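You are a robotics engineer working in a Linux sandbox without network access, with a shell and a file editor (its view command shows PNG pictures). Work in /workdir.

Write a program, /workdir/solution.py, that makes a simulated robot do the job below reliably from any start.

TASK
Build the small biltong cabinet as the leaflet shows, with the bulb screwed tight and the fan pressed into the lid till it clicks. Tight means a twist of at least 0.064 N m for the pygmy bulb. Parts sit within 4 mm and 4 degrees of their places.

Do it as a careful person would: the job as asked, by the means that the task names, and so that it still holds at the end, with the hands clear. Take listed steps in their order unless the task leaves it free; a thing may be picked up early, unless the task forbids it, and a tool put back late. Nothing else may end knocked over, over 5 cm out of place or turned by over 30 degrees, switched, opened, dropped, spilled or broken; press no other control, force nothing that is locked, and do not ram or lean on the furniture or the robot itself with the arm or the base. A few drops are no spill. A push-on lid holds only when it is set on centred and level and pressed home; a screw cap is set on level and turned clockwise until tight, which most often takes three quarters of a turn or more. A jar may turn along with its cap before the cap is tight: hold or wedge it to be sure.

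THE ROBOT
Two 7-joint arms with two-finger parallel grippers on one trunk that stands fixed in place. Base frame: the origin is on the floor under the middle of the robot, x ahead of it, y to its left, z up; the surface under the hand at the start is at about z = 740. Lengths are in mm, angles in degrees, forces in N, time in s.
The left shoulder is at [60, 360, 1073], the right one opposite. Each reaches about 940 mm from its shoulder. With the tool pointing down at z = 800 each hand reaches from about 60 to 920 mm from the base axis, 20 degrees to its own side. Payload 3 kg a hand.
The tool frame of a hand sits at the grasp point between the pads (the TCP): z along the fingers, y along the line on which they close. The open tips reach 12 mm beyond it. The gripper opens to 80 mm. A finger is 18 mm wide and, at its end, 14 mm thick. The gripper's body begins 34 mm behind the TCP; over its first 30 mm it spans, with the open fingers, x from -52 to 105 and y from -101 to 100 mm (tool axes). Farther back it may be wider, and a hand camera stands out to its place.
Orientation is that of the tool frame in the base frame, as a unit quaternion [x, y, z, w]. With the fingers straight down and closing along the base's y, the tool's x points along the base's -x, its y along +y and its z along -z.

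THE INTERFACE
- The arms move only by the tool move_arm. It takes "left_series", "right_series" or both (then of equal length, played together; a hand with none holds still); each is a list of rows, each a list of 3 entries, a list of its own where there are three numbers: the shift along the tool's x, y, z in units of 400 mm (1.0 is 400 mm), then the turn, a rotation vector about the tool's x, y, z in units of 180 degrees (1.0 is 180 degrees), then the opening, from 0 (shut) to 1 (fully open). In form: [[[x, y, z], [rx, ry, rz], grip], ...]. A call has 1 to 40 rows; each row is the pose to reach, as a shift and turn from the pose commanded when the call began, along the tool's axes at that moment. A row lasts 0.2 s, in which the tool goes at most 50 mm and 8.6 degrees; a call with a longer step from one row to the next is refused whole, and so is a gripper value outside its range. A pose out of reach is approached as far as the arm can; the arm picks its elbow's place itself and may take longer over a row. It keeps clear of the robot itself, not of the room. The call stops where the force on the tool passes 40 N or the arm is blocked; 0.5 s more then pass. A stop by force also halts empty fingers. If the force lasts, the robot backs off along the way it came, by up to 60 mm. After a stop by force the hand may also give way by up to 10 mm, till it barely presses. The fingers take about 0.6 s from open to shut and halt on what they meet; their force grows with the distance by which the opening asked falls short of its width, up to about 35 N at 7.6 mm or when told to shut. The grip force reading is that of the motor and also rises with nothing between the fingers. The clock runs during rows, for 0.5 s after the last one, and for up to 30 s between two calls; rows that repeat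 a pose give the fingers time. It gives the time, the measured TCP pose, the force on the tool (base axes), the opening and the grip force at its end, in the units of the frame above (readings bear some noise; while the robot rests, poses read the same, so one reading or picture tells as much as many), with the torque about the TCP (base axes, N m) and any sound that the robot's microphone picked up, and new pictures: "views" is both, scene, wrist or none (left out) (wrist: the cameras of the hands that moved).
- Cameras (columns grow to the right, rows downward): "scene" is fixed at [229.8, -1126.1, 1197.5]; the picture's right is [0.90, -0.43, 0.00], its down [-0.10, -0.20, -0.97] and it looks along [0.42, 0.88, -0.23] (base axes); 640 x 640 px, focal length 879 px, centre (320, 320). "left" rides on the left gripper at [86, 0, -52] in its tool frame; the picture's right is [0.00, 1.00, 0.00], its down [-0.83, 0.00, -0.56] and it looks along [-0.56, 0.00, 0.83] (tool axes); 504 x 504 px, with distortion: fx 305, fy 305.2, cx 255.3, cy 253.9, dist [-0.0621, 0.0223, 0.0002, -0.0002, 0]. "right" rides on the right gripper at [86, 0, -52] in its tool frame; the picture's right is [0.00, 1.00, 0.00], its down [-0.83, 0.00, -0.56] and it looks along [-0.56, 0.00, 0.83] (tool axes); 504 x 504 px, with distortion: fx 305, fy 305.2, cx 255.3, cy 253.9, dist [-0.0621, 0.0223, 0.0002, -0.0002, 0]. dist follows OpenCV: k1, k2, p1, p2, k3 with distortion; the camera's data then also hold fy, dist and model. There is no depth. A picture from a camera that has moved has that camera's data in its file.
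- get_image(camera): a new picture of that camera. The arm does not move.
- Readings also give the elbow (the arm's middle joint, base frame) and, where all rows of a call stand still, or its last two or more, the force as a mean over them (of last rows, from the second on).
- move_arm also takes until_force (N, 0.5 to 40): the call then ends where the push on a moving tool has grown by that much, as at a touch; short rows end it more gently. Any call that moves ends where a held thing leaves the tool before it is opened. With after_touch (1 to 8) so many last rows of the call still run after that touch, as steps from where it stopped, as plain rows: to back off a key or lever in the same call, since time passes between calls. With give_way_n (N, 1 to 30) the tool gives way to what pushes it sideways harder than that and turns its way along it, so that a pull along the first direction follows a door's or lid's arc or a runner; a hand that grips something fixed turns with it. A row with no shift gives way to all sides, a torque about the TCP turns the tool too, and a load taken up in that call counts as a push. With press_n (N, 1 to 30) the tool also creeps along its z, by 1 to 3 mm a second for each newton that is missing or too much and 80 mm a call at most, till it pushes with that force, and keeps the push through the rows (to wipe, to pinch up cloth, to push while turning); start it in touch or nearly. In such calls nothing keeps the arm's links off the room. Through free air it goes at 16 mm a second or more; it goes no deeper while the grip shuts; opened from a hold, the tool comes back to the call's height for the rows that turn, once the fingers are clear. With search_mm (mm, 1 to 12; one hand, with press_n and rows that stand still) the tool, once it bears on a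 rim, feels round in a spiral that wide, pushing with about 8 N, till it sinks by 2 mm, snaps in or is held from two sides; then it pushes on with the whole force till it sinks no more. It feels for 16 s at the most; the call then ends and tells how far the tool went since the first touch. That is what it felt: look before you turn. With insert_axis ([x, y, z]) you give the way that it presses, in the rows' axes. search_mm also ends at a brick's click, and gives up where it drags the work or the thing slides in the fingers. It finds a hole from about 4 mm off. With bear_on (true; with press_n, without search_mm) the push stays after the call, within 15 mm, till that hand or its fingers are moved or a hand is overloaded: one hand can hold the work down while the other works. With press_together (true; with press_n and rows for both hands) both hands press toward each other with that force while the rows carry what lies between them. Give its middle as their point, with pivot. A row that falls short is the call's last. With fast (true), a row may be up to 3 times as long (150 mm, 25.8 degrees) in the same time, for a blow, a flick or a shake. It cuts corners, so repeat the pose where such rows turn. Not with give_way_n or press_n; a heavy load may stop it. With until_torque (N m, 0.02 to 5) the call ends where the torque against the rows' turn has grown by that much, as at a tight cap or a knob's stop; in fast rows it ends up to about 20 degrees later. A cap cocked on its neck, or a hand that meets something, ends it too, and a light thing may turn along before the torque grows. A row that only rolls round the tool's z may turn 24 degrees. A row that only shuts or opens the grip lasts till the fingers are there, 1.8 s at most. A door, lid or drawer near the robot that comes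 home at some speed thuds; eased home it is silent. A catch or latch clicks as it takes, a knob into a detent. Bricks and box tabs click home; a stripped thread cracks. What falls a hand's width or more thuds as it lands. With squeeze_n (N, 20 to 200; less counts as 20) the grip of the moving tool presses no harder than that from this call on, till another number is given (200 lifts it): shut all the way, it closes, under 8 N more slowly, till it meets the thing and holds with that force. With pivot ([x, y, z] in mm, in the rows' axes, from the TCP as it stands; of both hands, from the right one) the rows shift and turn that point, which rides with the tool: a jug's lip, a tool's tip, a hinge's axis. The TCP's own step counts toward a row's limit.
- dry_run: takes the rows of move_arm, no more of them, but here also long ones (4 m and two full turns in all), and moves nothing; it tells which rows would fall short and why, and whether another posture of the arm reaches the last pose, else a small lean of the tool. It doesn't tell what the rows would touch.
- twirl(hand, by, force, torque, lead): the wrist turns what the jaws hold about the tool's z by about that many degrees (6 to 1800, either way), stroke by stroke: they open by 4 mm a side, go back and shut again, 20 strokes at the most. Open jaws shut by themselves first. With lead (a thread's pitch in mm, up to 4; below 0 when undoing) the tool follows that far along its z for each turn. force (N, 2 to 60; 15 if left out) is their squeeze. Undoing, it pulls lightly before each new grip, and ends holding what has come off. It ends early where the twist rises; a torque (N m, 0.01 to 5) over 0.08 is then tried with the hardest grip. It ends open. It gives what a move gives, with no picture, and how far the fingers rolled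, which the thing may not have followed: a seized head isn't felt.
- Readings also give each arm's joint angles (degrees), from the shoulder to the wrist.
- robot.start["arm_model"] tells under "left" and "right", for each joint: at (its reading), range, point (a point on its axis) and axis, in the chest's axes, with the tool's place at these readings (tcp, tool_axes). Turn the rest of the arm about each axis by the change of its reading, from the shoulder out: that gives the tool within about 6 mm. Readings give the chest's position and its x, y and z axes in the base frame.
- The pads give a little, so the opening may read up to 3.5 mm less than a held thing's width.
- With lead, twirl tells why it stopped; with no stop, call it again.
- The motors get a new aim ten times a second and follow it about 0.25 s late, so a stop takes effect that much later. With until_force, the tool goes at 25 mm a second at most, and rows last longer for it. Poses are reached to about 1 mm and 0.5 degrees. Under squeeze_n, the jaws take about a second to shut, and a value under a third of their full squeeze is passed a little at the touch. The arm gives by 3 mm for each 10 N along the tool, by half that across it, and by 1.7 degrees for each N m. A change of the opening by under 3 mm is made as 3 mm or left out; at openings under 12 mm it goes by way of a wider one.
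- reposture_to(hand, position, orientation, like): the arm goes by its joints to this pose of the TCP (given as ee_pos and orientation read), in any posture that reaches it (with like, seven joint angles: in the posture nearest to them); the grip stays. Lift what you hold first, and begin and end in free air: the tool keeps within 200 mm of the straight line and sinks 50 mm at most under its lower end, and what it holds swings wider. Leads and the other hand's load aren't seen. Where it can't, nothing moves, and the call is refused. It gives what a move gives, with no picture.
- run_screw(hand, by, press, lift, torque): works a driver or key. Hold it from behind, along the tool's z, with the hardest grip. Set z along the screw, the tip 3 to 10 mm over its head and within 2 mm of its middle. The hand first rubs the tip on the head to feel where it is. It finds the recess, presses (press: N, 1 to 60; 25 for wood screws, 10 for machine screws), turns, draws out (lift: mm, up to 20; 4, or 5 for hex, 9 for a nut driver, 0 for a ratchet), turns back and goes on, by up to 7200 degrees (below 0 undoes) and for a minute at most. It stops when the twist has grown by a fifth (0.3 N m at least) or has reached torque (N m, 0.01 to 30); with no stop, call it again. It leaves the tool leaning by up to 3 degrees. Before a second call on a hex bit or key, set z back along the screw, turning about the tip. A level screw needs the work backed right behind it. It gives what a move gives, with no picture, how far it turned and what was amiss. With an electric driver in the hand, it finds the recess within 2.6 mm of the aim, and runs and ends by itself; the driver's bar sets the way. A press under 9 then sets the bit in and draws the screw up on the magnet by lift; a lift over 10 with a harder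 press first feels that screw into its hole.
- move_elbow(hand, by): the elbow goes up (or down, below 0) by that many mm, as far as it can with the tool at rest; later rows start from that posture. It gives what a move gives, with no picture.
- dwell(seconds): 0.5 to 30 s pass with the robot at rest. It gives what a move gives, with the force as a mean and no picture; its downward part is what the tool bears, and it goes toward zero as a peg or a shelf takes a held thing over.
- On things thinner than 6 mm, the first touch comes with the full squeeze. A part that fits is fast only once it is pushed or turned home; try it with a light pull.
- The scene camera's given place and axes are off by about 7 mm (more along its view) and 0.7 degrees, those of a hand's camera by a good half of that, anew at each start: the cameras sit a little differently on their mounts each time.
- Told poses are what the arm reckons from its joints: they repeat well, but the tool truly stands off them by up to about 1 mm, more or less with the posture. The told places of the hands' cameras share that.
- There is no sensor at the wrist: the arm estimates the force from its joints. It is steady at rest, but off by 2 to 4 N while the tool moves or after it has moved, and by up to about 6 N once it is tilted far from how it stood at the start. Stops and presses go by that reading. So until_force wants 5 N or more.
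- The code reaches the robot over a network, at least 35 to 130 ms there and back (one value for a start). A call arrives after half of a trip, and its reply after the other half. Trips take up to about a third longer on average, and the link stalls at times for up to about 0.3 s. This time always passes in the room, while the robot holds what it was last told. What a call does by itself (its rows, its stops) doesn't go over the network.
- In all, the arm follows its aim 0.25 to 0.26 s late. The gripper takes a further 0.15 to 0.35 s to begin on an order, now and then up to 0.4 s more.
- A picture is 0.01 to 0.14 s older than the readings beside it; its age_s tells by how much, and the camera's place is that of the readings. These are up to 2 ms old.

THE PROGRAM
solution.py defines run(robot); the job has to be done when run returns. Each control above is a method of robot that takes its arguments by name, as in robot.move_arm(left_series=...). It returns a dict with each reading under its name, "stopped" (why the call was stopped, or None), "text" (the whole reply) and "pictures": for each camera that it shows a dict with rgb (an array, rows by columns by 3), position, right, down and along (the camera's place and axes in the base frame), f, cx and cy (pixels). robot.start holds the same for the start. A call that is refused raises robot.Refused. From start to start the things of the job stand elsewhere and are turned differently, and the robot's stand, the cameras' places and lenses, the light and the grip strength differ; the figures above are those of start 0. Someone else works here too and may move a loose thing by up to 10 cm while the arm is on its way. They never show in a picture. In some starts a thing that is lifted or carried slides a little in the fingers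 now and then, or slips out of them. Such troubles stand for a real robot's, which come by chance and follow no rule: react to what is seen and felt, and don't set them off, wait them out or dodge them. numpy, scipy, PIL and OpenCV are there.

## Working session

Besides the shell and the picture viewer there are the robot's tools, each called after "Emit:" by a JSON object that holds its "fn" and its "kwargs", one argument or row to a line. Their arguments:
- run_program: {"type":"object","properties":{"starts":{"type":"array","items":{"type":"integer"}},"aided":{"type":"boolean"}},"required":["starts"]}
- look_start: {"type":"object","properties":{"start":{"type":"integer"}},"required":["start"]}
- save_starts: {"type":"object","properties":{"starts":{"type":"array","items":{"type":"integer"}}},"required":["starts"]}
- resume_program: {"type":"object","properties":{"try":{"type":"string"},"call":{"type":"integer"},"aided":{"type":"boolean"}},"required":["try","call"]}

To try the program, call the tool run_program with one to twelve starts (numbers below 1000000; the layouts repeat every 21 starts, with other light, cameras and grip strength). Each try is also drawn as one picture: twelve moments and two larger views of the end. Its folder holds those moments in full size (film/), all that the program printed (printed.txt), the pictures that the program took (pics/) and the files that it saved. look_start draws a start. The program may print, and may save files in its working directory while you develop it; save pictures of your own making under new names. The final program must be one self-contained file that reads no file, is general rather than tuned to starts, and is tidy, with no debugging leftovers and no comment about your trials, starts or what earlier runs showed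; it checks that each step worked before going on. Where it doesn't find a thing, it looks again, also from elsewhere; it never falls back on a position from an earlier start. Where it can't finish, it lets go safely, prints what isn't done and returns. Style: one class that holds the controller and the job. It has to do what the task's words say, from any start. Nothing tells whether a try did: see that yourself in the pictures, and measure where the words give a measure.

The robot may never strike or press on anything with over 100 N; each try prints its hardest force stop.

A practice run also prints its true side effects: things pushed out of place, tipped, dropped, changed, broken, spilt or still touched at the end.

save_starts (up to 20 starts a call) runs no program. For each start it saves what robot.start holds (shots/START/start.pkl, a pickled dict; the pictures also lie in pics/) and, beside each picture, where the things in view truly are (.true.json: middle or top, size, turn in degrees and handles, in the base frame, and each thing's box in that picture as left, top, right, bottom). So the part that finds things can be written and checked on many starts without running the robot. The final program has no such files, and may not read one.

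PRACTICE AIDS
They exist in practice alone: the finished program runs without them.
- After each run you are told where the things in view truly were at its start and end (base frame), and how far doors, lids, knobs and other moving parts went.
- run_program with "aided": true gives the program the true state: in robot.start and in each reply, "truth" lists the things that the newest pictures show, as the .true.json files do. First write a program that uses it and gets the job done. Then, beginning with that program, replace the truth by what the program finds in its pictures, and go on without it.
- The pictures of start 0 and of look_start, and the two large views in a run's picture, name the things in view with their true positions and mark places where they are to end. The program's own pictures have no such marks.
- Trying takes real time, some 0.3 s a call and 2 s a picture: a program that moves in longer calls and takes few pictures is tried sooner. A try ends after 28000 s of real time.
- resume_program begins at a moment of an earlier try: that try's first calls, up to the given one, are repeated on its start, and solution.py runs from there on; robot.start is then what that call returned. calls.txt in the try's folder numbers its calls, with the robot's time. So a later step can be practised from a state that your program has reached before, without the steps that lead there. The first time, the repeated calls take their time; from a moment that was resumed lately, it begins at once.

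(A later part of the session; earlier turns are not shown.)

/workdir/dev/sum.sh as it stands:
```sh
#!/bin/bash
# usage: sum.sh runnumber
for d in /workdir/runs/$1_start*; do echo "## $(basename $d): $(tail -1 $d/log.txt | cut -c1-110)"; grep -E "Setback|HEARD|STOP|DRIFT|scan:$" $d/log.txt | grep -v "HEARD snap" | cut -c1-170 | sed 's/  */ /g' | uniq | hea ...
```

Emit:
{"fn": "run_program", "kwargs": {
  "starts": [2,3,4,5,6,8,10,11],
  "aided": true
}}

```text
start 2: the program ran to its end; ended at 1009 s after 539 calls; force stops 0; side effects: none; picture: runs/025_start2/film.png
truly, at the start (base frame, mm): cabinet base middle [754.0, 204.0, 768.0], turned -95.0 degrees; grooved post middle [738.0, 417.0, 843.0], turned -90.0 degrees; grooved post middle [738.0, 353.0, 843.0], turned -90.0 degrees; grooved post middle [802.0, 417.0, 843.0], turned -90.0 degrees; grooved post middle [802.0, 353.0, 843.0], turned -90.0 degrees; clear wide panel middle [810.0, 555.0, 832.0], turned -90.0 degrees; notched end panel middle [690.0, 555.0, 832.0], turned -90.0 degrees; clear wide panel middle [870.0, 555.0, 832.0], turned -90.0 degrees; notched end panel middle [750.0, 555.0, 832.0], turned -90.0 degrees; hanging rod middle [660.0, -150.0, 764.0], turned -90.0 degrees; hanging rod middle [694.0, -150.0, 764.0], turned -90.0 degrees; hanging rod middle [730.0, -150.0, 764.0], turned -90.0 degrees; slotted drip shield middle [854.0, 9.0, 778.0], turned -85.0 degrees; cabinet lid middle [857.0, -169.0, 756.0], turned -88.0 degrees; pygmy bulb middle [670.0, 15.0, 771.0], turned -90.0 degrees; blue fan middle [772.0, 42.0, 756.0], turned -82.0 degrees
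truly, at the end (base frame, mm): cabinet base middle [599.0, 160.0, 768.0], turned -91.0 degrees; grooved post middle [769.0, 74.0, 768.0], turned -89.0 degrees; grooved post middle [658.0, 74.0, 847.0], turned -91.0 degrees; grooved post middle [660.0, 244.0, 847.0], turned -91.0 degrees; grooved post middle [537.0, 75.0, 847.0], turned -91.0 degrees; clear wide panel middle [810.0, 555.0, 832.0], turned -90.0 degrees; notched end panel middle [690.0, 555.0, 832.0], turned -90.0 degrees; clear wide panel middle [870.0, 555.0, 832.0], turned -90.0 degrees; notched end panel middle [750.0, 555.0, 832.0], turned -90.0 degrees; hanging rod middle [660.0, -150.0, 764.0], turned -90.0 degrees; hanging rod middle [694.0, -150.0, 764.0], turned -90.0 degrees; hanging rod middle [730.0, -150.0, 764.0], turned -90.0 degrees; slotted drip shield middle [599.0, 159.0, 813.0], turned -65.0 degrees; cabinet lid middle [857.0, -169.0, 756.0], turned -88.0 degrees; blue fan middle [560.0, -150.0, 756.0], turned -92.0 degrees; clear lamp glass middle [650.0, 810.0, 785.0], turned -90.0 degrees
Stopped, as no post is to be seen. Not done: post, end panel, end panel, clear panel, clear panel, rod, rod, rod, lid, fan.

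start 3: the program ran to its end; ended at 296 s after 110 calls; force stops 0; side effects: none; picture: runs/025_start3/film.png
truly, at the start (base frame, mm): cabinet base middle [787.0, 185.0, 768.0], turned -101.0 degrees; grooved post middle [738.0, 417.0, 843.0], turned -90.0 degrees; grooved post middle [738.0, 353.0, 843.0], turned -90.0 degrees; grooved post middle [802.0, 417.0, 843.0], turned -90.0 degrees; grooved post middle [802.0, 353.0, 843.0], turned -90.0 degrees; clear wide panel middle [810.0, 555.0, 832.0], turned -90.0 degrees; notched end panel middle [690.0, 555.0, 832.0], turned -90.0 degrees; clear wide panel middle [870.0, 555.0, 832.0], turned -90.0 degrees; notched end panel middle [750.0, 555.0, 832.0], turned -90.0 degrees; hanging rod middle [660.0, -150.0, 764.0], turned -90.0 degrees; hanging rod middle [694.0, -150.0, 764.0], turned -90.0 degrees; hanging rod middle [730.0, -150.0, 764.0], turned -90.0 degrees; slotted drip shield middle [837.0, 5.0, 778.0], turned -95.0 degrees; cabinet lid middle [854.0, -158.0, 756.0], turned -88.0 degrees; pygmy bulb middle [670.0, 15.0, 771.0], turned -90.0 degrees; blue fan middle [741.0, 17.0, 756.0], turned -95.0 degrees
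truly, at the end (base frame, mm): cabinet base middle [598.0, 161.0, 768.0], turned -90.0 degrees; grooved post middle [738.0, 353.0, 843.0], turned -90.0 degrees; grooved post middle [802.0, 417.0, 843.0], turned -90.0 degrees; grooved post middle [802.0, 353.0, 843.0], turned -90.0 degrees; hanging rod middle [660.0, -150.0, 764.0], turned -90.0 degrees; hanging rod middle [694.0, -150.0, 764.0], turned -90.0 degrees; hanging rod middle [730.0, -150.0, 764.0], turned -90.0 degrees; slotted drip shield middle [837.0, 5.0, 778.0], turned -95.0 degrees; cabinet lid middle [854.0, -158.0, 756.0], turned -88.0 degrees; pygmy bulb middle [598.0, 161.0, 811.0], turned -108.0 degrees; blue fan middle [741.0, 17.0, 756.0], turned -95.0 degrees; cabinet leaflet middle [1073.0, -92.0, 873.0], turned -86.0 degrees
Stopped, as the shield is askew in the fingers. Not done: shield, post, post, post, post, end panel, end panel, clear panel, clear panel, rod, rod, rod, lid, fan.

start 4: the program ran to its end; ended at 929 s after 440 calls; force stops 0; side effects: none; picture: runs/025_start4/film.png
truly, at the start (base frame, mm): cabinet base middle [764.0, 183.0, 768.0], turned -87.0 degrees; grooved post middle [738.0, 417.0, 843.0], turned -90.0 degrees; grooved post middle [738.0, 353.0, 843.0], turned -90.0 degrees; grooved post middle [802.0, 417.0, 843.0], turned -90.0 degrees; grooved post middle [802.0, 353.0, 843.0], turned -90.0 degrees; clear wide panel middle [810.0, 555.0, 832.0], turned -90.0 degrees; notched end panel middle [690.0, 555.0, 832.0], turned -90.0 degrees; clear wide panel middle [870.0, 555.0, 832.0], turned -90.0 degrees; notched end panel middle [750.0, 555.0, 832.0], turned -90.0 degrees; hanging rod middle [660.0, -150.0, 764.0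], turned -90.0 degrees; hanging rod middle [694.0, -150.0, 764.0], turned -90.0 degrees; hanging rod middle [730.0, -150.0, 764.0], turned -90.0 degrees; slotted drip shield middle [885.0, 15.0, 778.0], turned -86.0 degrees; cabinet lid middle [856.0, -172.0, 756.0], turned -87.0 degrees; pygmy bulb middle [670.0, 15.0, 771.0], turned -90.0 degrees; blue fan middle [737.0, 28.0, 756.0], turned -88.0 degrees
truly, at the end (base frame, mm): cabinet base middle [598.0, 160.0, 768.0], turned -91.0 degrees; grooved post middle [659.0, 244.0, 847.0], turned -91.0 degrees; grooved post middle [657.0, 74.0, 847.0], turned -91.0 degrees; grooved post middle [539.0, 246.0, 847.0], turned -90.0 degrees; grooved post middle [537.0, 76.0, 847.0], turned -90.0 degrees; clear wide panel middle [538.0, 161.0, 859.0], turned 89.0 degrees; notched end panel middle [596.0, 75.0, 859.0], turned 180.0 degrees; clear wide panel middle [658.0, 160.0, 859.0], turned 89.0 degrees; notched end panel middle [598.0, 245.0, 859.0], turned 180.0 degrees; hanging rod middle [628.0, 159.0, 928.0], turned -90.0 degrees; hanging rod middle [597.0, 161.0, 928.0], turned -90.0 degrees; hanging rod middle [566.0, 161.0, 928.0], turned -90.0 degrees; slotted drip shield middle [598.0, 160.0, 813.0], turned -86.0 degrees; cabinet lid middle [597.0, 162.0, 953.0], turned -91.0 degrees; blue fan middle [597.0, 162.0, 970.0], turned -79.0 degrees; clear lamp glass middle [650.0, 810.0, 785.0], turned -90.0 degrees
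The cabinet is built.

start 5: the program ran to its end; ended at 1000 s after 476 calls; force stops 0; side effects: none; picture: runs/025_start5/film.png
truly, at the start (base frame, mm): cabinet base middle [821.0, 187.0, 768.0], turned -102.0 degrees; grooved post middle [738.0, 417.0, 843.0], turned -90.0 degrees; grooved post middle [738.0, 353.0, 843.0], turned -90.0 degrees; grooved post middle [802.0, 417.0, 843.0], turned -90.0 degrees; grooved post middle [802.0, 353.0, 843.0], turned -90.0 degrees; clear wide panel middle [810.0, 555.0, 832.0], turned -90.0 degrees; notched end panel middle [690.0, 555.0, 832.0], turned -90.0 degrees; clear wide panel middle [870.0, 555.0, 832.0], turned -90.0 degrees; notched end panel middle [750.0, 555.0, 832.0], turned -90.0 degrees; hanging rod middle [660.0, -150.0, 764.0], turned -90.0 degrees; hanging rod middle [694.0, -150.0, 764.0], turned -90.0 degrees; hanging rod middle [730.0, -150.0, 764.0], turned -90.0 degrees; slotted drip shield middle [844.0, 19.0, 778.0], turned -84.0 degrees; cabinet lid middle [863.0, -152.0, 756.0], turned -77.0 degrees; pygmy bulb middle [670.0, 15.0, 771.0], turned -90.0 degrees; blue fan middle [747.0, 11.0, 756.0], turned -83.0 degrees
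truly, at the end (base frame, mm): cabinet base middle [598.0, 160.0, 768.0], turned -91.0 degrees; grooved post middle [659.0, 244.0, 847.0], turned -91.0 degrees; grooved post middle [657.0, 74.0, 847.0], turned -91.0 degrees; grooved post middle [539.0, 246.0, 847.0], turned -91.0 degrees; grooved post middle [537.0, 76.0, 847.0], turned -91.0 degrees; clear wide panel middle [538.0, 161.0, 859.0], turned 89.0 degrees; notched end panel middle [596.0, 75.0, 859.0], turned 179.0 degrees; clear wide panel middle [658.0, 159.0, 859.0], turned 89.0 degrees; notched end panel middle [599.0, 245.0, 859.0], turned 179.0 degrees; hanging rod middle [629.0, 162.0, 928.0], turned -91.0 degrees; hanging rod middle [598.0, 157.0, 928.0], turned -91.0 degrees; hanging rod middle [598.0, 164.0, 940.0], turned -91.0 degrees; slotted drip shield middle [598.0, 160.0, 813.0], turned -77.0 degrees; cabinet lid middle [863.0, -152.0, 756.0], turned -77.0 degrees; blue fan middle [559.0, -150.0, 756.0], turned -93.0 degrees; clear lamp glass middle [650.0, 810.0, 785.0], turned -90.0 degrees
Stopped, as no rod is to be seen. Not done: rod, rod, lid, fan.

start 6: the program ran to its end; ended at 658 s after 326 calls; force stops 0; side effects: none; picture: runs/025_start6/film.png
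truly, at the start (base frame, mm): cabinet base middle [794.0, 180.0, 768.0], turned -97.0 degrees; grooved post middle [738.0, 417.0, 843.0], turned -90.0 degrees; grooved post middle [738.0, 353.0, 843.0], turned -90.0 degrees; grooved post middle [802.0, 417.0, 843.0], turned -90.0 degrees; grooved post middle [802.0, 353.0, 843.0], turned -90.0 degrees; clear wide panel middle [810.0, 555.0, 832.0], turned -90.0 degrees; notched end panel middle [690.0, 555.0, 832.0], turned -90.0 degrees; clear wide panel middle [870.0, 555.0, 832.0], turned -90.0 degrees; notched end panel middle [750.0, 555.0, 832.0], turned -90.0 degrees; hanging rod middle [660.0, -150.0, 764.0], turned -90.0 degrees; hanging rod middle [694.0, -150.0, 764.0], turned -90.0 degrees; hanging rod middle [730.0, -150.0, 764.0], turned -90.0 degrees; slotted drip shield middle [873.0, -29.0, 778.0], turned -75.0 degrees; cabinet lid middle [856.0, -198.0, 756.0], turned -92.0 degrees; pygmy bulb middle [670.0, 15.0, 771.0], turned -90.0 degrees; blue fan middle [789.0, -23.0, 756.0], turned -102.0 degrees
truly, at the end (base frame, mm): cabinet base middle [604.0, 158.0, 768.0], turned -90.0 degrees; grooved post middle [738.0, 417.0, 843.0], turned -90.0 degrees; grooved post middle [738.0, 353.0, 843.0], turned -90.0 degrees; grooved post middle [802.0, 417.0, 843.0], turned -90.0 degrees; grooved post middle [802.0, 353.0, 843.0], turned -90.0 degrees; clear wide panel middle [810.0, 555.0, 832.0], turned -90.0 degrees; notched end panel middle [690.0, 555.0, 832.0], turned -90.0 degrees; clear wide panel middle [870.0, 555.0, 832.0], turned -90.0 degrees; notched end panel middle [750.0, 555.0, 832.0], turned -90.0 degrees; hanging rod middle [659.0, -150.0, 764.0], turned -90.0 degrees; hanging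 rod middle [694.0, -150.0, 764.0], turned -90.0 degrees; hanging rod middle [730.0, -150.0, 764.0], turned -90.0 degrees; slotted drip shield middle [604.0, 157.0, 813.0], turned -55.0 degrees; cabinet lid middle [856.0, -198.0, 756.0], turned -92.0 degrees; blue fan middle [668.0, -88.0, 785.0], turned -104.0 degrees; clear lamp glass middle [650.0, 810.0, 785.0], turned -90.0 degrees
Stopped, as no fan is to be seen. Not done: post, post, post, post, end panel, end panel, clear panel, clear panel, rod, rod, rod, lid, fan.

start 8: the program ran to its end; ended at 910 s after 444 calls; force stops 0; side effects: none; picture: runs/025_start8/film.png
truly, at the start (base frame, mm): cabinet base middle [768.0, 183.0, 768.0], turned -80.0 degrees; grooved post middle [738.0, 417.0, 843.0], turned -90.0 degrees; grooved post middle [738.0, 353.0, 843.0], turned -90.0 degrees; grooved post middle [802.0, 417.0, 843.0], turned -90.0 degrees; grooved post middle [802.0, 353.0, 843.0], turned -90.0 degrees; clear wide panel middle [810.0, 555.0, 832.0], turned -90.0 degrees; notched end panel middle [690.0, 555.0, 832.0], turned -90.0 degrees; clear wide panel middle [870.0, 555.0, 832.0], turned -90.0 degrees; notched end panel middle [750.0, 555.0, 832.0], turned -90.0 degrees; hanging rod middle [660.0, -150.0, 764.0], turned -90.0 degrees; hanging rod middle [694.0, -150.0, 764.0], turned -90.0 degrees; hanging rod middle [730.0, -150.0, 764.0], turned -90.0 degrees; slotted drip shield middle [868.0, 5.0, 778.0], turned -112.0 degrees; cabinet lid middle [860.0, -155.0, 756.0], turned -90.0 degrees; pygmy bulb middle [670.0, 15.0, 771.0], turned -90.0 degrees; blue fan middle [772.0, 9.0, 756.0], turned -83.0 degrees
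truly, at the end (base frame, mm): cabinet base middle [600.0, 161.0, 768.0], turned -90.0 degrees; grooved post middle [660.0, 246.0, 848.0], turned -89.0 degrees; grooved post middle [661.0, 76.0, 847.0], turned -90.0 degrees; grooved post middle [540.0, 246.0, 848.0], turned -90.0 degrees; grooved post middle [541.0, 76.0, 847.0], turned -90.0 degrees; clear wide panel middle [540.0, 161.0, 859.0], turned 90.0 degrees; notched end panel middle [600.0, 76.0, 859.0], turned -180.0 degrees; clear wide panel middle [661.0, 161.0, 859.0], turned 90.0 degrees; notched end panel middle [599.0, 246.0, 859.0], turned -180.0 degrees; hanging rod middle [631.0, 161.0, 928.0], turned -90.0 degrees; hanging rod middle [600.0, 161.0, 928.0], turned -90.0 degrees; hanging rod middle [569.0, 161.0, 928.0], turned -89.0 degrees; slotted drip shield middle [600.0, 161.0, 813.0], turned -92.0 degrees; cabinet lid middle [600.0, 161.0, 953.0], turned -90.0 degrees; blue fan middle [600.0, 161.0, 970.0], turned -75.0 degrees
The cabinet is built.

start 10: the program ran to its end; ended at 912 s after 435 calls; force stops 0; side effects: none; picture: runs/025_start10/film.png
truly, at the start (base frame, mm): cabinet base middle [807.0, 194.0, 768.0], turned -67.0 degrees; grooved post middle [738.0, 417.0, 843.0], turned -90.0 degrees; grooved post middle [738.0, 353.0, 843.0], turned -90.0 degrees; grooved post middle [802.0, 417.0, 843.0], turned -90.0 degrees; grooved post middle [802.0, 353.0, 843.0], turned -90.0 degrees; clear wide panel middle [810.0, 555.0, 832.0], turned -90.0 degrees; notched end panel middle [690.0, 555.0, 832.0], turned -90.0 degrees; clear wide panel middle [870.0, 555.0, 832.0], turned -90.0 degrees; notched end panel middle [750.0, 555.0, 832.0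], turned -90.0 degrees; hanging rod middle [660.0, -150.0, 764.0], turned -90.0 degrees; hanging rod middle [694.0, -150.0, 764.0], turned -90.0 degrees; hanging rod middle [730.0, -150.0, 764.0], turned -90.0 degrees; slotted drip shield middle [882.0, 6.0, 778.0], turned -118.0 degrees; cabinet lid middle [852.0, -184.0, 756.0], turned -95.0 degrees; pygmy bulb middle [670.0, 15.0, 771.0], turned -90.0 degrees; blue fan middle [782.0, -12.0, 756.0], turned -105.0 degrees
truly, at the end (base frame, mm): cabinet base middle [597.0, 159.0, 768.0], turned -80.0 degrees; grooved post middle [641.0, 253.0, 847.0], turned -80.0 degrees; grooved post middle [671.0, 86.0, 847.0], turned -80.0 degrees; grooved post middle [523.0, 232.0, 847.0], turned -80.0 degrees; grooved post middle [554.0, 64.0, 847.0], turned -80.0 degrees; clear wide panel middle [538.0, 148.0, 859.0], turned 100.0 degrees; notched end panel middle [612.0, 75.0, 859.0], turned -170.0 degrees; clear wide panel middle [656.0, 170.0, 859.0], turned 100.0 degrees; notched end panel middle [582.0, 243.0, 859.0], turned -169.0 degrees; hanging rod middle [627.0, 165.0, 928.0], turned -80.0 degrees; hanging rod middle [597.0, 158.0, 928.0], turned -80.0 degrees; hanging rod middle [566.0, 153.0, 928.0], turned -80.0 degrees; slotted drip shield middle [597.0, 159.0, 813.0], turned -99.0 degrees; cabinet lid middle [597.0, 160.0, 953.0], turned -79.0 degrees; blue fan middle [597.0, 160.0, 970.0], turned -95.0 degrees; clear lamp glass middle [650.0, 810.0, 785.0], turned -90.0 degrees
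The cabinet is built.

start 11: the program ran to its end; ended at 621 s after 311 calls; force stops 0; side effects: bb post2 is still touched; picture: runs/025_start11/film.png
truly, at the start (base frame, mm): cabinet base middle [755.0, 180.0, 768.0], turned -83.0 degrees; grooved post middle [738.0, 417.0, 843.0], turned -90.0 degrees; grooved post middle [738.0, 353.0, 843.0], turned -90.0 degrees; grooved post middle [802.0, 417.0, 843.0], turned -90.0 degrees; grooved post middle [802.0, 353.0, 843.0], turned -90.0 degrees; clear wide panel middle [810.0, 555.0, 832.0], turned -90.0 degrees; notched end panel middle [690.0, 555.0, 832.0], turned -90.0 degrees; clear wide panel middle [870.0, 555.0, 832.0], turned -90.0 degrees; notched end panel middle [750.0, 555.0, 832.0], turned -90.0 degrees; hanging rod middle [660.0, -150.0, 764.0], turned -90.0 degrees; hanging rod middle [694.0, -150.0, 764.0], turned -90.0 degrees; hanging rod middle [730.0, -150.0, 764.0], turned -90.0 degrees; slotted drip shield middle [855.0, 15.0, 778.0], turned -90.0 degrees; cabinet lid middle [874.0, -147.0, 756.0], turned -80.0 degrees; pygmy bulb middle [670.0, 15.0, 771.0], turned -90.0 degrees; blue fan middle [745.0, 20.0, 756.0], turned -85.0 degrees
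truly, at the end (base frame, mm): cabinet base middle [597.0, 159.0, 768.0], turned -91.0 degrees; grooved post middle [658.0, 243.0, 847.0], turned -91.0 degrees; grooved post middle [656.0, 74.0, 847.0], turned -91.0 degrees; grooved post middle [796.0, 415.0, 868.0], turned -71.0 degrees; grooved post middle [536.0, 75.0, 847.0], turned -90.0 degrees; clear wide panel middle [810.0, 555.0, 832.0], turned -90.0 degrees; notched end panel middle [690.0, 555.0, 832.0], turned -90.0 degrees; clear wide panel middle [870.0, 555.0, 832.0], turned -90.0 degrees; notched end panel middle [750.0, 555.0, 832.0], turned -90.0 degrees; hanging rod middle [660.0, -150.0, 764.0], turned -90.0 degrees; hanging rod middle [694.0, -150.0, 764.0], turned -90.0 degrees; hanging rod middle [730.0, -150.0, 764.0], turned -90.0 degrees; slotted drip shield middle [597.0, 160.0, 813.0], turned -80.0 degrees; cabinet lid middle [874.0, -147.0, 756.0], turned -80.0 degrees; blue fan middle [557.0, -151.0, 756.0], turned -95.0 degrees; clear lamp glass middle [650.0, 810.0, 785.0], turned -90.0 degrees
Stopped, as something is in the way of the post. Not done: post, end panel, end panel, clear panel, clear panel, rod, rod, rod, lid, fan.
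```

```bash
cd /workdir; dev/sum.sh 025 11
```

```text
## 025_start10: The cabinet is built.
 [31] t=81 DRIFT base [-0.3 0.5 4. ] tilt 0 at [598.0, 159.0, 783.0] tcp [596.9 160.4 816.4] w 26.6
## 025_start11: Stopped, as something is in the way of the post. Not done: post, end panel, end panel, clear panel, clear pane
Setback: the post doesn't go in.
Setback: something is in the way of the post.
 [296] t=602 DRIFT post [4. 0.6 0.2] tilt 1 at [796.0, 414.0, 868.0] tcp [788.7 412. 942.3] w 19.9
Setback: something is in the way of the post.
## 025_start2: Stopped, as no post is to be seen. Not done: post, end panel, end panel, clear panel, clear panel, rod, rod, r
 [230] t=494 DRIFT post [ 3.2 0.9 -0.7] tilt 1 at [656.0, 72.0, 873.0] tcp [648.7 71.2 946.3] w 19.9
Setback: the post is not where it was put.
 v62 scan:
 v67 scan:
 v70 scan:
Setback: no post is to be seen.
 v75 scan:
 v80 scan:
 v83 scan:
Setback: no post is to be seen.
 v88 scan:
## 025_start3: Stopped, as the shield is askew in the fingers. Not done: shield, post, post, post, post, end panel, end panel
 [106] t=295 STOP stopped in row 5 (right hand): the held thing left the tool; the commanded pose is now the measured one [836.0, 7.2, 844.2] 50.4
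Setback: the hand met something on its way.
Setback: the shield is askew in the fingers.
## 025_start4: The cabinet is built.
## 025_start5: Stopped, as no rod is to be seen. Not done: rod, rod, lid, fan.
 [34] t=89 DRIFT base [-0.2 -0.6 3.2] tilt 0 at [598.0, 160.0, 768.0] tcp [598.9 160.2 799.4] w 27.6
 [108] t=310 HEARD thud
 [108] t=310 STOP stopped in row 4 (right hand): the held thing left the tool; the commanded pose is now the measured one [764.8, 64.4, 936.8] 38.1
 [108] t=310 DRIFT shield [-59. 50.1 123.8] tilt 0 at [813.0, 36.0, 778.0] tcp [764.8 64.4 936.8] w 38.1
Setback: the hand met something on its way.
 [109] t=312 DRIFT shield [-33.7 -80.4 -24.4] tilt 0 at [813.0, 36.0, 778.0] tcp [844. 18.3 937. ] w 1.0
Setback: the shield slipped out of the fingers.
 [122] t=332 STOP stopped in row 5 (right hand): the held thing left the tool; the commanded pose is now the measured one [814.5, 36.5, 843.3] 44.1
Setback: the hand met something on its way.
 [123] t=334 DRIFT shield [-3.8 -0.1 9.4] tilt 0 at [820.0, 29.0, 778.0] tcp [814.4 36.3 853.4] w 3.5
Setback: the shield slipped out of the fingers.
## 025_start6: Stopped, as no fan is to be seen. Not done: post, post, post, post, end panel, end panel, clear panel, clear p
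 [28] t=78 DRIFT base [-0.1 0.5 4.8] tilt 1 at [599.0, 161.0, 802.0] tcp [598.2 160.5 836.9] w 26.4
 [130] t=339 STOP stopped in row 7 (right hand): the held thing left the tool; the commanded pose is now the measured one [622.8, -116.5, 823.6] 0.0
 [130] t=339 DRIFT fan [-49.9 8.6 31.7] tilt 10 at [668.0, -88.0, 785.0] tcp [ 622.8 -116.5 823.6] w 0.0
Setback: the fan slipped out of the fingers.
 v34 scan:
 v39 scan:
 v44 scan:
 v47 scan:
Setback: no fan is to be seen.
 v52 scan:
 v57 scan:
## 025_start8: The cabinet is built.
```

```bash
cd /workdir; ls; ls dev; wc -l src/*; cat src/1_head.py src/2_parts.py
```

```text
__pycache__
dev
pics
runs
shots
solution.py
src
start0
tools_list.py
__pycache__
cam.py
e1.py
e10.py
e11.py
e12.py
e13.py
e14.py
e15.py
e2.py
e3.py
e4.py
e5.py
e6.py
e7.py
e8.py
e9.py
ed.py
explib.py
fitlib.py
harness.py
mk.sh
mont.py
refit.py
replay.py
show.py
smoke.py
stats.py
sum.sh
t1.py
t10.py
t11.py
t12.py
t13.py
t14.py
t15.py
t2.py
t3.py
t4.py
t5.py
t6.py
t7.py
t8.py
t9.py
vis.py
  160 src/1_head.py
   99 src/2_parts.py
  242 src/3_vision.py
  152 src/4_motion.py
  428 src/5_job.py
 1081 total
"""Build the small biltong cabinet: base, bulb, shield, posts, panels, rods, lid and fan.

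Lengths are in mm and angles in degrees. A pose is a 4 x 4 matrix in the robot's base frame.
A part's own frame has its origin in the middle of its foot and z up; a rod's lies on its axis.
"""
from types import SimpleNamespace

import cv2
import numpy as np
from numpy.linalg import inv, norm
from scipy.ndimage import map_coordinates
from scipy.spatial.transform import Rotation

# The robot and its workspace.
TABLE = 740.0
WORKSPACE = ((510, 950), (-290, 690))
SHOULDER = {"left": np.array([60, 360, 1073.0]), "right": np.array([60, -360, 1073.0])}
REACH = 712
ROLL_MIDDLE = {"left": -45, "right": 45}
FINGERS_DOWN = np.diag([-1.0, 1.0, -1.0, 1.0])
PARKED = {"left": (400, 550, 1050), "right": (420, -400, 1050)}
TRAVEL_HEIGHT = 1025
HOVER = 8

# Both hands reach the site with their fingers straight down; the siding is clear of the finished cabinet.
SITE = (598, 160)
SIDING = (560, -150)

# Sweeps of the survey: hand, its place, its heading and pitch. Calibration: distance, heading, pitch, roll.
SWEEPS = [[("left", (700, 550, 1060), 0, -15), ("left", (680, 380, 1060), 0, -10), ("left", (680, 190, 1040), -20, 0),
           ("right", (660, -30, 1025), 20, 0), ("right", (720, -150, 1025), 0, 0)],
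          [("left", (720, 420, 1060), 70, 0), ("left", (640, 470, 1060), 30, 0), ("left", (720, 150, 1040), -45, 0),
           ("right", (700, 30, 1050), 45, 0), ("right", (640, -120, 1040), -20, 0)],
          [("left", (520, 480, 1060), 0, 0), ("left", (500, 250, 1060), 0, 0), ("right", (500, -100, 1040), 0, 0)]]
CALIBRATION_VIEWS = [(260, 0, 0, 0), (180, 0, -25, 0), (230, 70, -10, 0), (330, 35, 0, 0), (220, 20, -10, -18),
                     (220, -20, -10, 18), (230, -70, -10, 0)]
EDGE_DIRECTIONS = 16
PLAUSIBLE = 0.28  # how well a picture must bear out a pose that is already known closely

# The leaflet's steps after the base: the part, its place and its turn in the base's frame.
SOCKETS = [(60, -85), (60, 85), (-60, -85), (-60, 85)]
STEPS = [("bulb", (0, 0, 44.5), 0), ("shield", (0, 0, 34.5), 0), *[("post", (x, y, 10), 0) for x, y in SOCKETS],
         *[("end panel", (0, y, 35), 0) for y in (-85, 85)], *[("clear panel", (x, 0, 35), 90) for x in (-60, 60)],
         *[("rod", (x, 0, 188), 90) for x in (31, 0, -31)], ("lid", (0, 0, 197), 0), ("fan", (0, 0, 214), 0)]

# size: half length, half width, bottom and top. symmetry: the turn that leaves it the same, 0 if round.
# tint: a disc in log(R/G), log(G/B), measured against the table. rest: its height as it is laid out.
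# sure: how well a picture must bear it out.
WOOD, RED = (0.14, 0.30, 0.27), (0.55, 0.4, 0.5)
LOOKS = {
    "base": dict(size=(81, 106, 0, 34.5), symmetry=180, tint=WOOD, rest=0, sure=0.56),
    "lid": dict(size=(81, 106, 0, 15.5), symmetry=180, tint=WOOD, rest=0, sure=0.62),
    "post": dict(size=(10, 10, 0, 195), symmetry=90, tint=RED, rest=6, sure=0.45),
    "end panel": dict(size=(55, 2, 0, 168), symmetry=180, tint=WOOD, rest=8, sure=0.43),
    "clear panel": dict(size=(80, 2, 0, 168), symmetry=180, tint=(-0.4, -0.1, 0.36), rest=8, sure=0.4),
    "rod": dict(size=(100, 6, -6, 6), symmetry=180, tint=(0.3, 0.45, 0.33), rest=24, sure=0.7),
    "fan": dict(size=(23, 23, 0, 32), symmetry=0, tint=(-0.55, -0.65, 0.6), rest=0, sure=0.5),
    "shield": dict(size=(28, 28, 0, 69), symmetry=0, tint=(-0.05, -0.1, 0.4), rest=0, sure=0.62),
    "bulb": dict(size=(13.3, 13.3, 0, 55), symmetry=0, tint=(-0.03, 0, 0.25), rest=4, sure=0.55),
    "post top": dict(size=(10, 10, 0, 195), symmetry=90, tint=RED, rest=10, sure=0.4),
    "frame": dict(size=(70, 95, 0, 205), symmetry=180, tint=RED, rest=0, sure=0.4),
}

# grip: the grasp point's offset towards the camera, its height, and the steps in which the hand may turn round it.
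# jaws: their width on it and around it, and their squeeze. heading: the hand's best one, against its arm.
# lean: the tool axis about which the hand may lean to reach it, and how far.
# play: how far it may shift along and turn about the heading, the jaws' line and the vertical in the fingers.
# overlook: the offset from its seat, outwards and up, at which the camera sees both. rim: the height at which it
# would be caught if it missed. stop: the height at which it comes to rest. tolerance: how well it is lined up.
HANDLING = {
    "base": dict(hands=("left", "right"), grip=(0, 57, 10), jaws=(27.5, 60, 200), heading=0, lean=(1, 48),
                 play=(4, 2, 4, 1, 2, 15)),
    "bulb": dict(hands=("right",), grip=(0, 42, 10), jaws=(26.5, 48, 20), heading=0, lean=(1, 0),
                 play=(1, 0.7, 2, 0, 2, 0), overlook=(0, 110), rim=12, stop=7.5, tolerance=0.7),
    "shield": dict(hands=("right", "left"), grip=(0, 63, 10), jaws=(56.2, 80, 20), heading=180, lean=(1, 48),
                   play=(2, 1, 2, 0, 2, 0), overlook=(0, 100), rim=5.5, stop=0, tolerance=0.8),
    "post": dict(hands=("left",), grip=(0, 172.5, 90), jaws=(20.2, 44, 200), heading=0, lean=(0, 0),
                 play=(2, 0.8, 2, 0.6, 1.5, 0.8), overlook=(0, 55), rim=24.5, stop=0, tolerance=0.4),
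    "end panel": dict(hands=("left",), grip=(15.5, 145.5, 180), jaws=(4, 28, 200), heading=0, lean=(0, 7),
                      play=(3, 0.5, 2, 0.2, 1, 0.3), overlook=(30, 182), rim=170, stop=0, tolerance=0.6),
    "clear panel": dict(hands=("left",), grip=(45, 145.5, 180), jaws=(4, 28, 200), heading=0, lean=(0, 7),
                        play=(3, 0.5, 2, 0.2, 1, 0.3), overlook=(30, 182), rim=170, stop=0, tolerance=0.6),
    "rod": dict(hands=("right",), grip=(20, 2.5, 180), jaws=(10.8, 18, 200), heading=0, lean=(1, 0),
                play=(3, 0.6, 2, 0, 2, 0.6), overlook=(0, 120), rim=21, stop=0, tolerance=0.9),
    "lid": dict(hands=("right",), grip=(0, 31.5, 10), jaws=(53.2, 80, 200), heading=180, lean=(1, 48),
                play=(2, 1, 2, 0.6, 1.5, 8), overlook=(0, 35), rim=8, stop=0, tolerance=1.0),
    "fan": dict(hands=("right",), grip=(0, 29, 10), jaws=(44.8, 66, 200), heading=0, lean=(1, 36),
                play=(2, 0.8, 2, 0, 2, 0), overlook=(0, 110), rim=15, stop=1.2, tolerance=0.6),
}


class CabinetBuilder:
    """Finds the parts with the hand cameras, and puts them together with both arms."""

    def __init__(self, robot):
        self.robot = robot
        self.random = np.random.default_rng(0)
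        self.parts = self.describe_parts()
        self.tool, self.width, self.sounds = {}, {}, ""
        self.read(robot.start)
        self.opening = {hand: min(width, 80) for hand, width in self.width.items()}
        self.mounts = {hand: [inv(self.tool[hand]) @ self.camera_pose(robot.start["pictures"][hand])]
                       for hand in SHOULDER}
        self.mount_error = {hand: np.eye(4) for hand in SHOULDER}
        self.grey = {}
        self.loose = []  # (part, pose) of what is known to lie about
        self.built = []  # (part, place in the cabinet)
        self.load = None
        self.cabinet = None

    # ------------------------------------------------------------------ geometry

    @staticmethod
    def frame(shift=(0, 0, 0), turn=(0, 0, 0)):
        """A pose, or a stack of poses, from shifts and rotation vectors."""
        turn = np.asarray(turn, float)
        pose = np.tile(np.eye(4), turn.shape[:-1] + (1, 1))
        pose[..., :3, :3] = Rotation.from_rotvec(turn, degrees=True).as_matrix()
        pose[..., :3, 3] = shift
        return pose

    @staticmethod
    def turn_of(pose):
        return Rotation.from_matrix(pose[:3, :3]).as_rotvec(degrees=True)

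    @staticmethod
    def yaw_of(pose):
        return np.degrees(np.arctan2(pose[1, 0], pose[0, 0]))

    @staticmethod
    def apply(pose, points):
        return np.asarray(points, float) @ pose[:3, :3].T + pose[:3, 3]

    @staticmethod
    def unit(vectors):
        return vectors / np.maximum(norm(vectors, axis=-1, keepdims=True), 1e-9)

    @staticmethod
    def box(low, high):
        """A box, as the map that takes the cube from -1 to 1 onto it."""
        low, high = np.array(low, float), np.array(high, float)
        box = np.diag([*(high - low) / 2, 1.0])
        box[:3, 3] = (high + low) / 2
        return box

    def outside(self, box, points):
        """How far points lie from a box; zero inside it."""
        excess = np.maximum(np.abs(self.apply(inv(box), points)) - 1, 0)
        return norm(excess * norm(box[:3, :3], axis=0), axis=-1)

    def raised(self, pose, height):
        return self.frame((0, 0, height)) @ pose


    @staticmethod
    def wrapped(angle, period=360):
        return (angle + period / 2) % period - period / 2

    def centre(self, part, pose):
        return self.apply(pose, part.box[:3, 3])
    # ------------------------------------------------------------------ the parts' shapes
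    # A shape is a list of samples (point, surface normal, direction into the face).
    # Samples of a round skin have no such direction: they count where they lie on the silhouette.

    def face(self, corners, normal=(0, 0, 1)):
        """The border of a flat face, counter-clockwise about its normal; clockwise for a hole."""
        corners, samples = np.array(corners, float), []
        for start, end in zip(corners, np.roll(corners, -1, 0)):
            length, along = norm(end - start), self.unit(end - start)
            trim = min(1.5, length / 4)
            for step in np.linspace(trim, length - trim, int(np.clip(length / 4, 5, 30))):
                samples.append([start + step * along, normal, np.cross(normal, along)])
        return np.array(samples)

    def rectangle(self, x, y, half_x, half_y, z):
        return [(x + a * half_x, y + b * half_y, z) for a, b in ((-1, -1), (1, -1), (1, 1), (-1, 1))]

    def prism(self, section, height):
        """Both ends and the outer side faces of an upright prism."""
        section = np.array(section, float)
        low, high = (np.c_[section, np.full(len(section), z)] for z in (0, height))
        faces = [self.face(high), self.face(low[::-1], (0, 0, -1))]
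        for i in range(len(section)):
            normal = self.unit(np.cross(low[i] - low[i - 1], (0, 0, 1)))
            if (low @ normal).max() < low[i] @ normal + 0.1:
                faces.append(self.face([low[i - 1], low[i], high[i], high[i - 1]], normal))
        return np.concatenate(faces)

    @staticmethod
    def revolve(rings, count):
        """Turn samples that lie in the x-z plane about the z axis."""
        turns = Rotation.from_euler("z", np.arange(count) * 360 / count, degrees=True).as_matrix()
        return np.einsum("tij,rsj->rtsi", turns, np.array(rings, float)).reshape(-1, 3, 3)

    def circle(self, radius, z, inward=-1):
        return self.revolve([[(radius, 0, z), (0, 0, 1), (inward, 0, 0)]], int(2.4 * radius))

    def skin(self, profile):
        """A surface of revolution from its (radius, height) corners, bottom to top."""
        profile, rings, previous = np.array(profile, float), [], None
        for start, end in zip(profile, profile[1:]):
            slope = np.arctan2(start[0] - end[0], end[1] - start[1])
            places = [(start, a) for a in np.arange(previous, slope, 0.2)] if previous is not None else []
            count = max(2, int(norm(end - start) / 4))
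            places += [(start + (end - start) * (k + 0.5) / count, slope) for k in range(count)]
            rings += [[(r, 0, z), (np.cos(a), 0, np.sin(a)), (0, 0, 0)] for (r, z), a in places]
            previous = slope
        return self.revolve(rings, 72)

    def moved(self, pose, shape):
        shape = shape @ pose[:3, :3].T
        shape[:, 0] += pose[:3, 3]
        return shape

    def describe_shapes(self):
        corner = np.array([(10, -2.5), (4, -2.5), (4, 2.5), (10, 2.5), (10, 10)])
        grooved = np.concatenate([corner @ self.frame(turn=(0, 0, 90 * k))[:2, :2].T for k in range(4)])
        post_top = self.face(np.c_[grooved, np.full(len(grooved), 195)])
        notch = ((8.7, 168), (7, 164.5), (7, 147), (-7, 147), (-7, 164.5), (-8.7, 168))
        notches = [(x + dx, z) for x in (31, 0, -31) for dx, z in notch]
        stand_up, lay_down = self.frame((0, 2, 0), (90, 0, 0)), self.frame((-100, 0, 0), (0, 90, 0))
        shapes = {
            "base": [self.face(self.rectangle(0, 0, 81, 106, 34.5))]
                    + [self.face(self.rectangle(x, y, 10.5, 10.5, 34.5)[::-1]) for x, y in SOCKETS],
            "bulb": [self.skin([(0, 17.5), (7.8, 17.5), (13.25, 26.8), (13.25, 46.7), (5, 55), (0, 55)]),
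                     self.circle(5, 55)],
            "shield": [self.circle(28.1, 69)],
            "post": [self.prism(grooved, 195)],
            "post top": [post_top],
            "frame": [self.moved(self.frame((x, y, 10)), post_top) for x, y in SOCKETS],
            "end panel": [self.moved(stand_up, self.prism([(-55, 0), (55, 0), (55, 168), *notches, (-55, 168)], 4))],
            "clear panel": [self.moved(stand_up, self.prism([(-80, 0), (80, 0), (80, 168), (-80, 168)], 4))],
            "rod": [self.moved(lay_down, self.skin([(0, 0), (6, 0), (6, 200), (0, 200)]))],
            "lid": [self.face(self.rectangle(0, 0, 81, 106, 15.5)), self.circle(26.5, 32, 1)],
            "fan": [self.circle(23, 32), self.skin([(0, 0), (23, 0), (23, 32)])],
        }
        return {name: np.concatenate(pieces) for name, pieces in shapes.items()}

    def describe_parts(self):
        parts, shapes = {}, self.describe_shapes()
        for name, looks in LOOKS.items():
            part = parts[name] = SimpleNamespace(name=name, shape=shapes[name], **looks, **HANDLING.get(name, {}))
            x, y, low, part.top = part.size
            part.box = self.box((-x, -y, low), (x, y, part.top))
            ticks = [np.linspace(a, b, int((b - a) / 12) + 3) for a, b in ((-x, x), (-y, y), (low, part.top))]
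            part.bulk = np.stack(np.meshgrid(*ticks), -1).reshape(-1, 3)
            if not part.symmetry:
                part.bulk[:, :2] *= x / np.maximum(norm(part.bulk[:, :2], axis=1, keepdims=True), x)
        return parts

    def pad_borders(self, hand):
        """The edges of the black finger pads that a hand's own camera sees, in the tool frame."""
        y, samples = self.width[hand] / 2 + 9.4, []
        for s in (-1, 1):
            samples += [[(9, s * y, z), (1, 0, 0), (0, -s, 0)] for z in np.linspace(-4, 8.5, 10)]
            samples += [[(9, s * (y - dy), 9.95), (1, 0, 0), (0, 0, -1)] for dy in np.linspace(1, 7, 10)]
            samples += [[(-9, s * (y - dy), -4.95), (0, 0, -1), (1, 0, 0)] for dy in np.linspace(2, 7, 10)]
        return np.array(samples, float)
```

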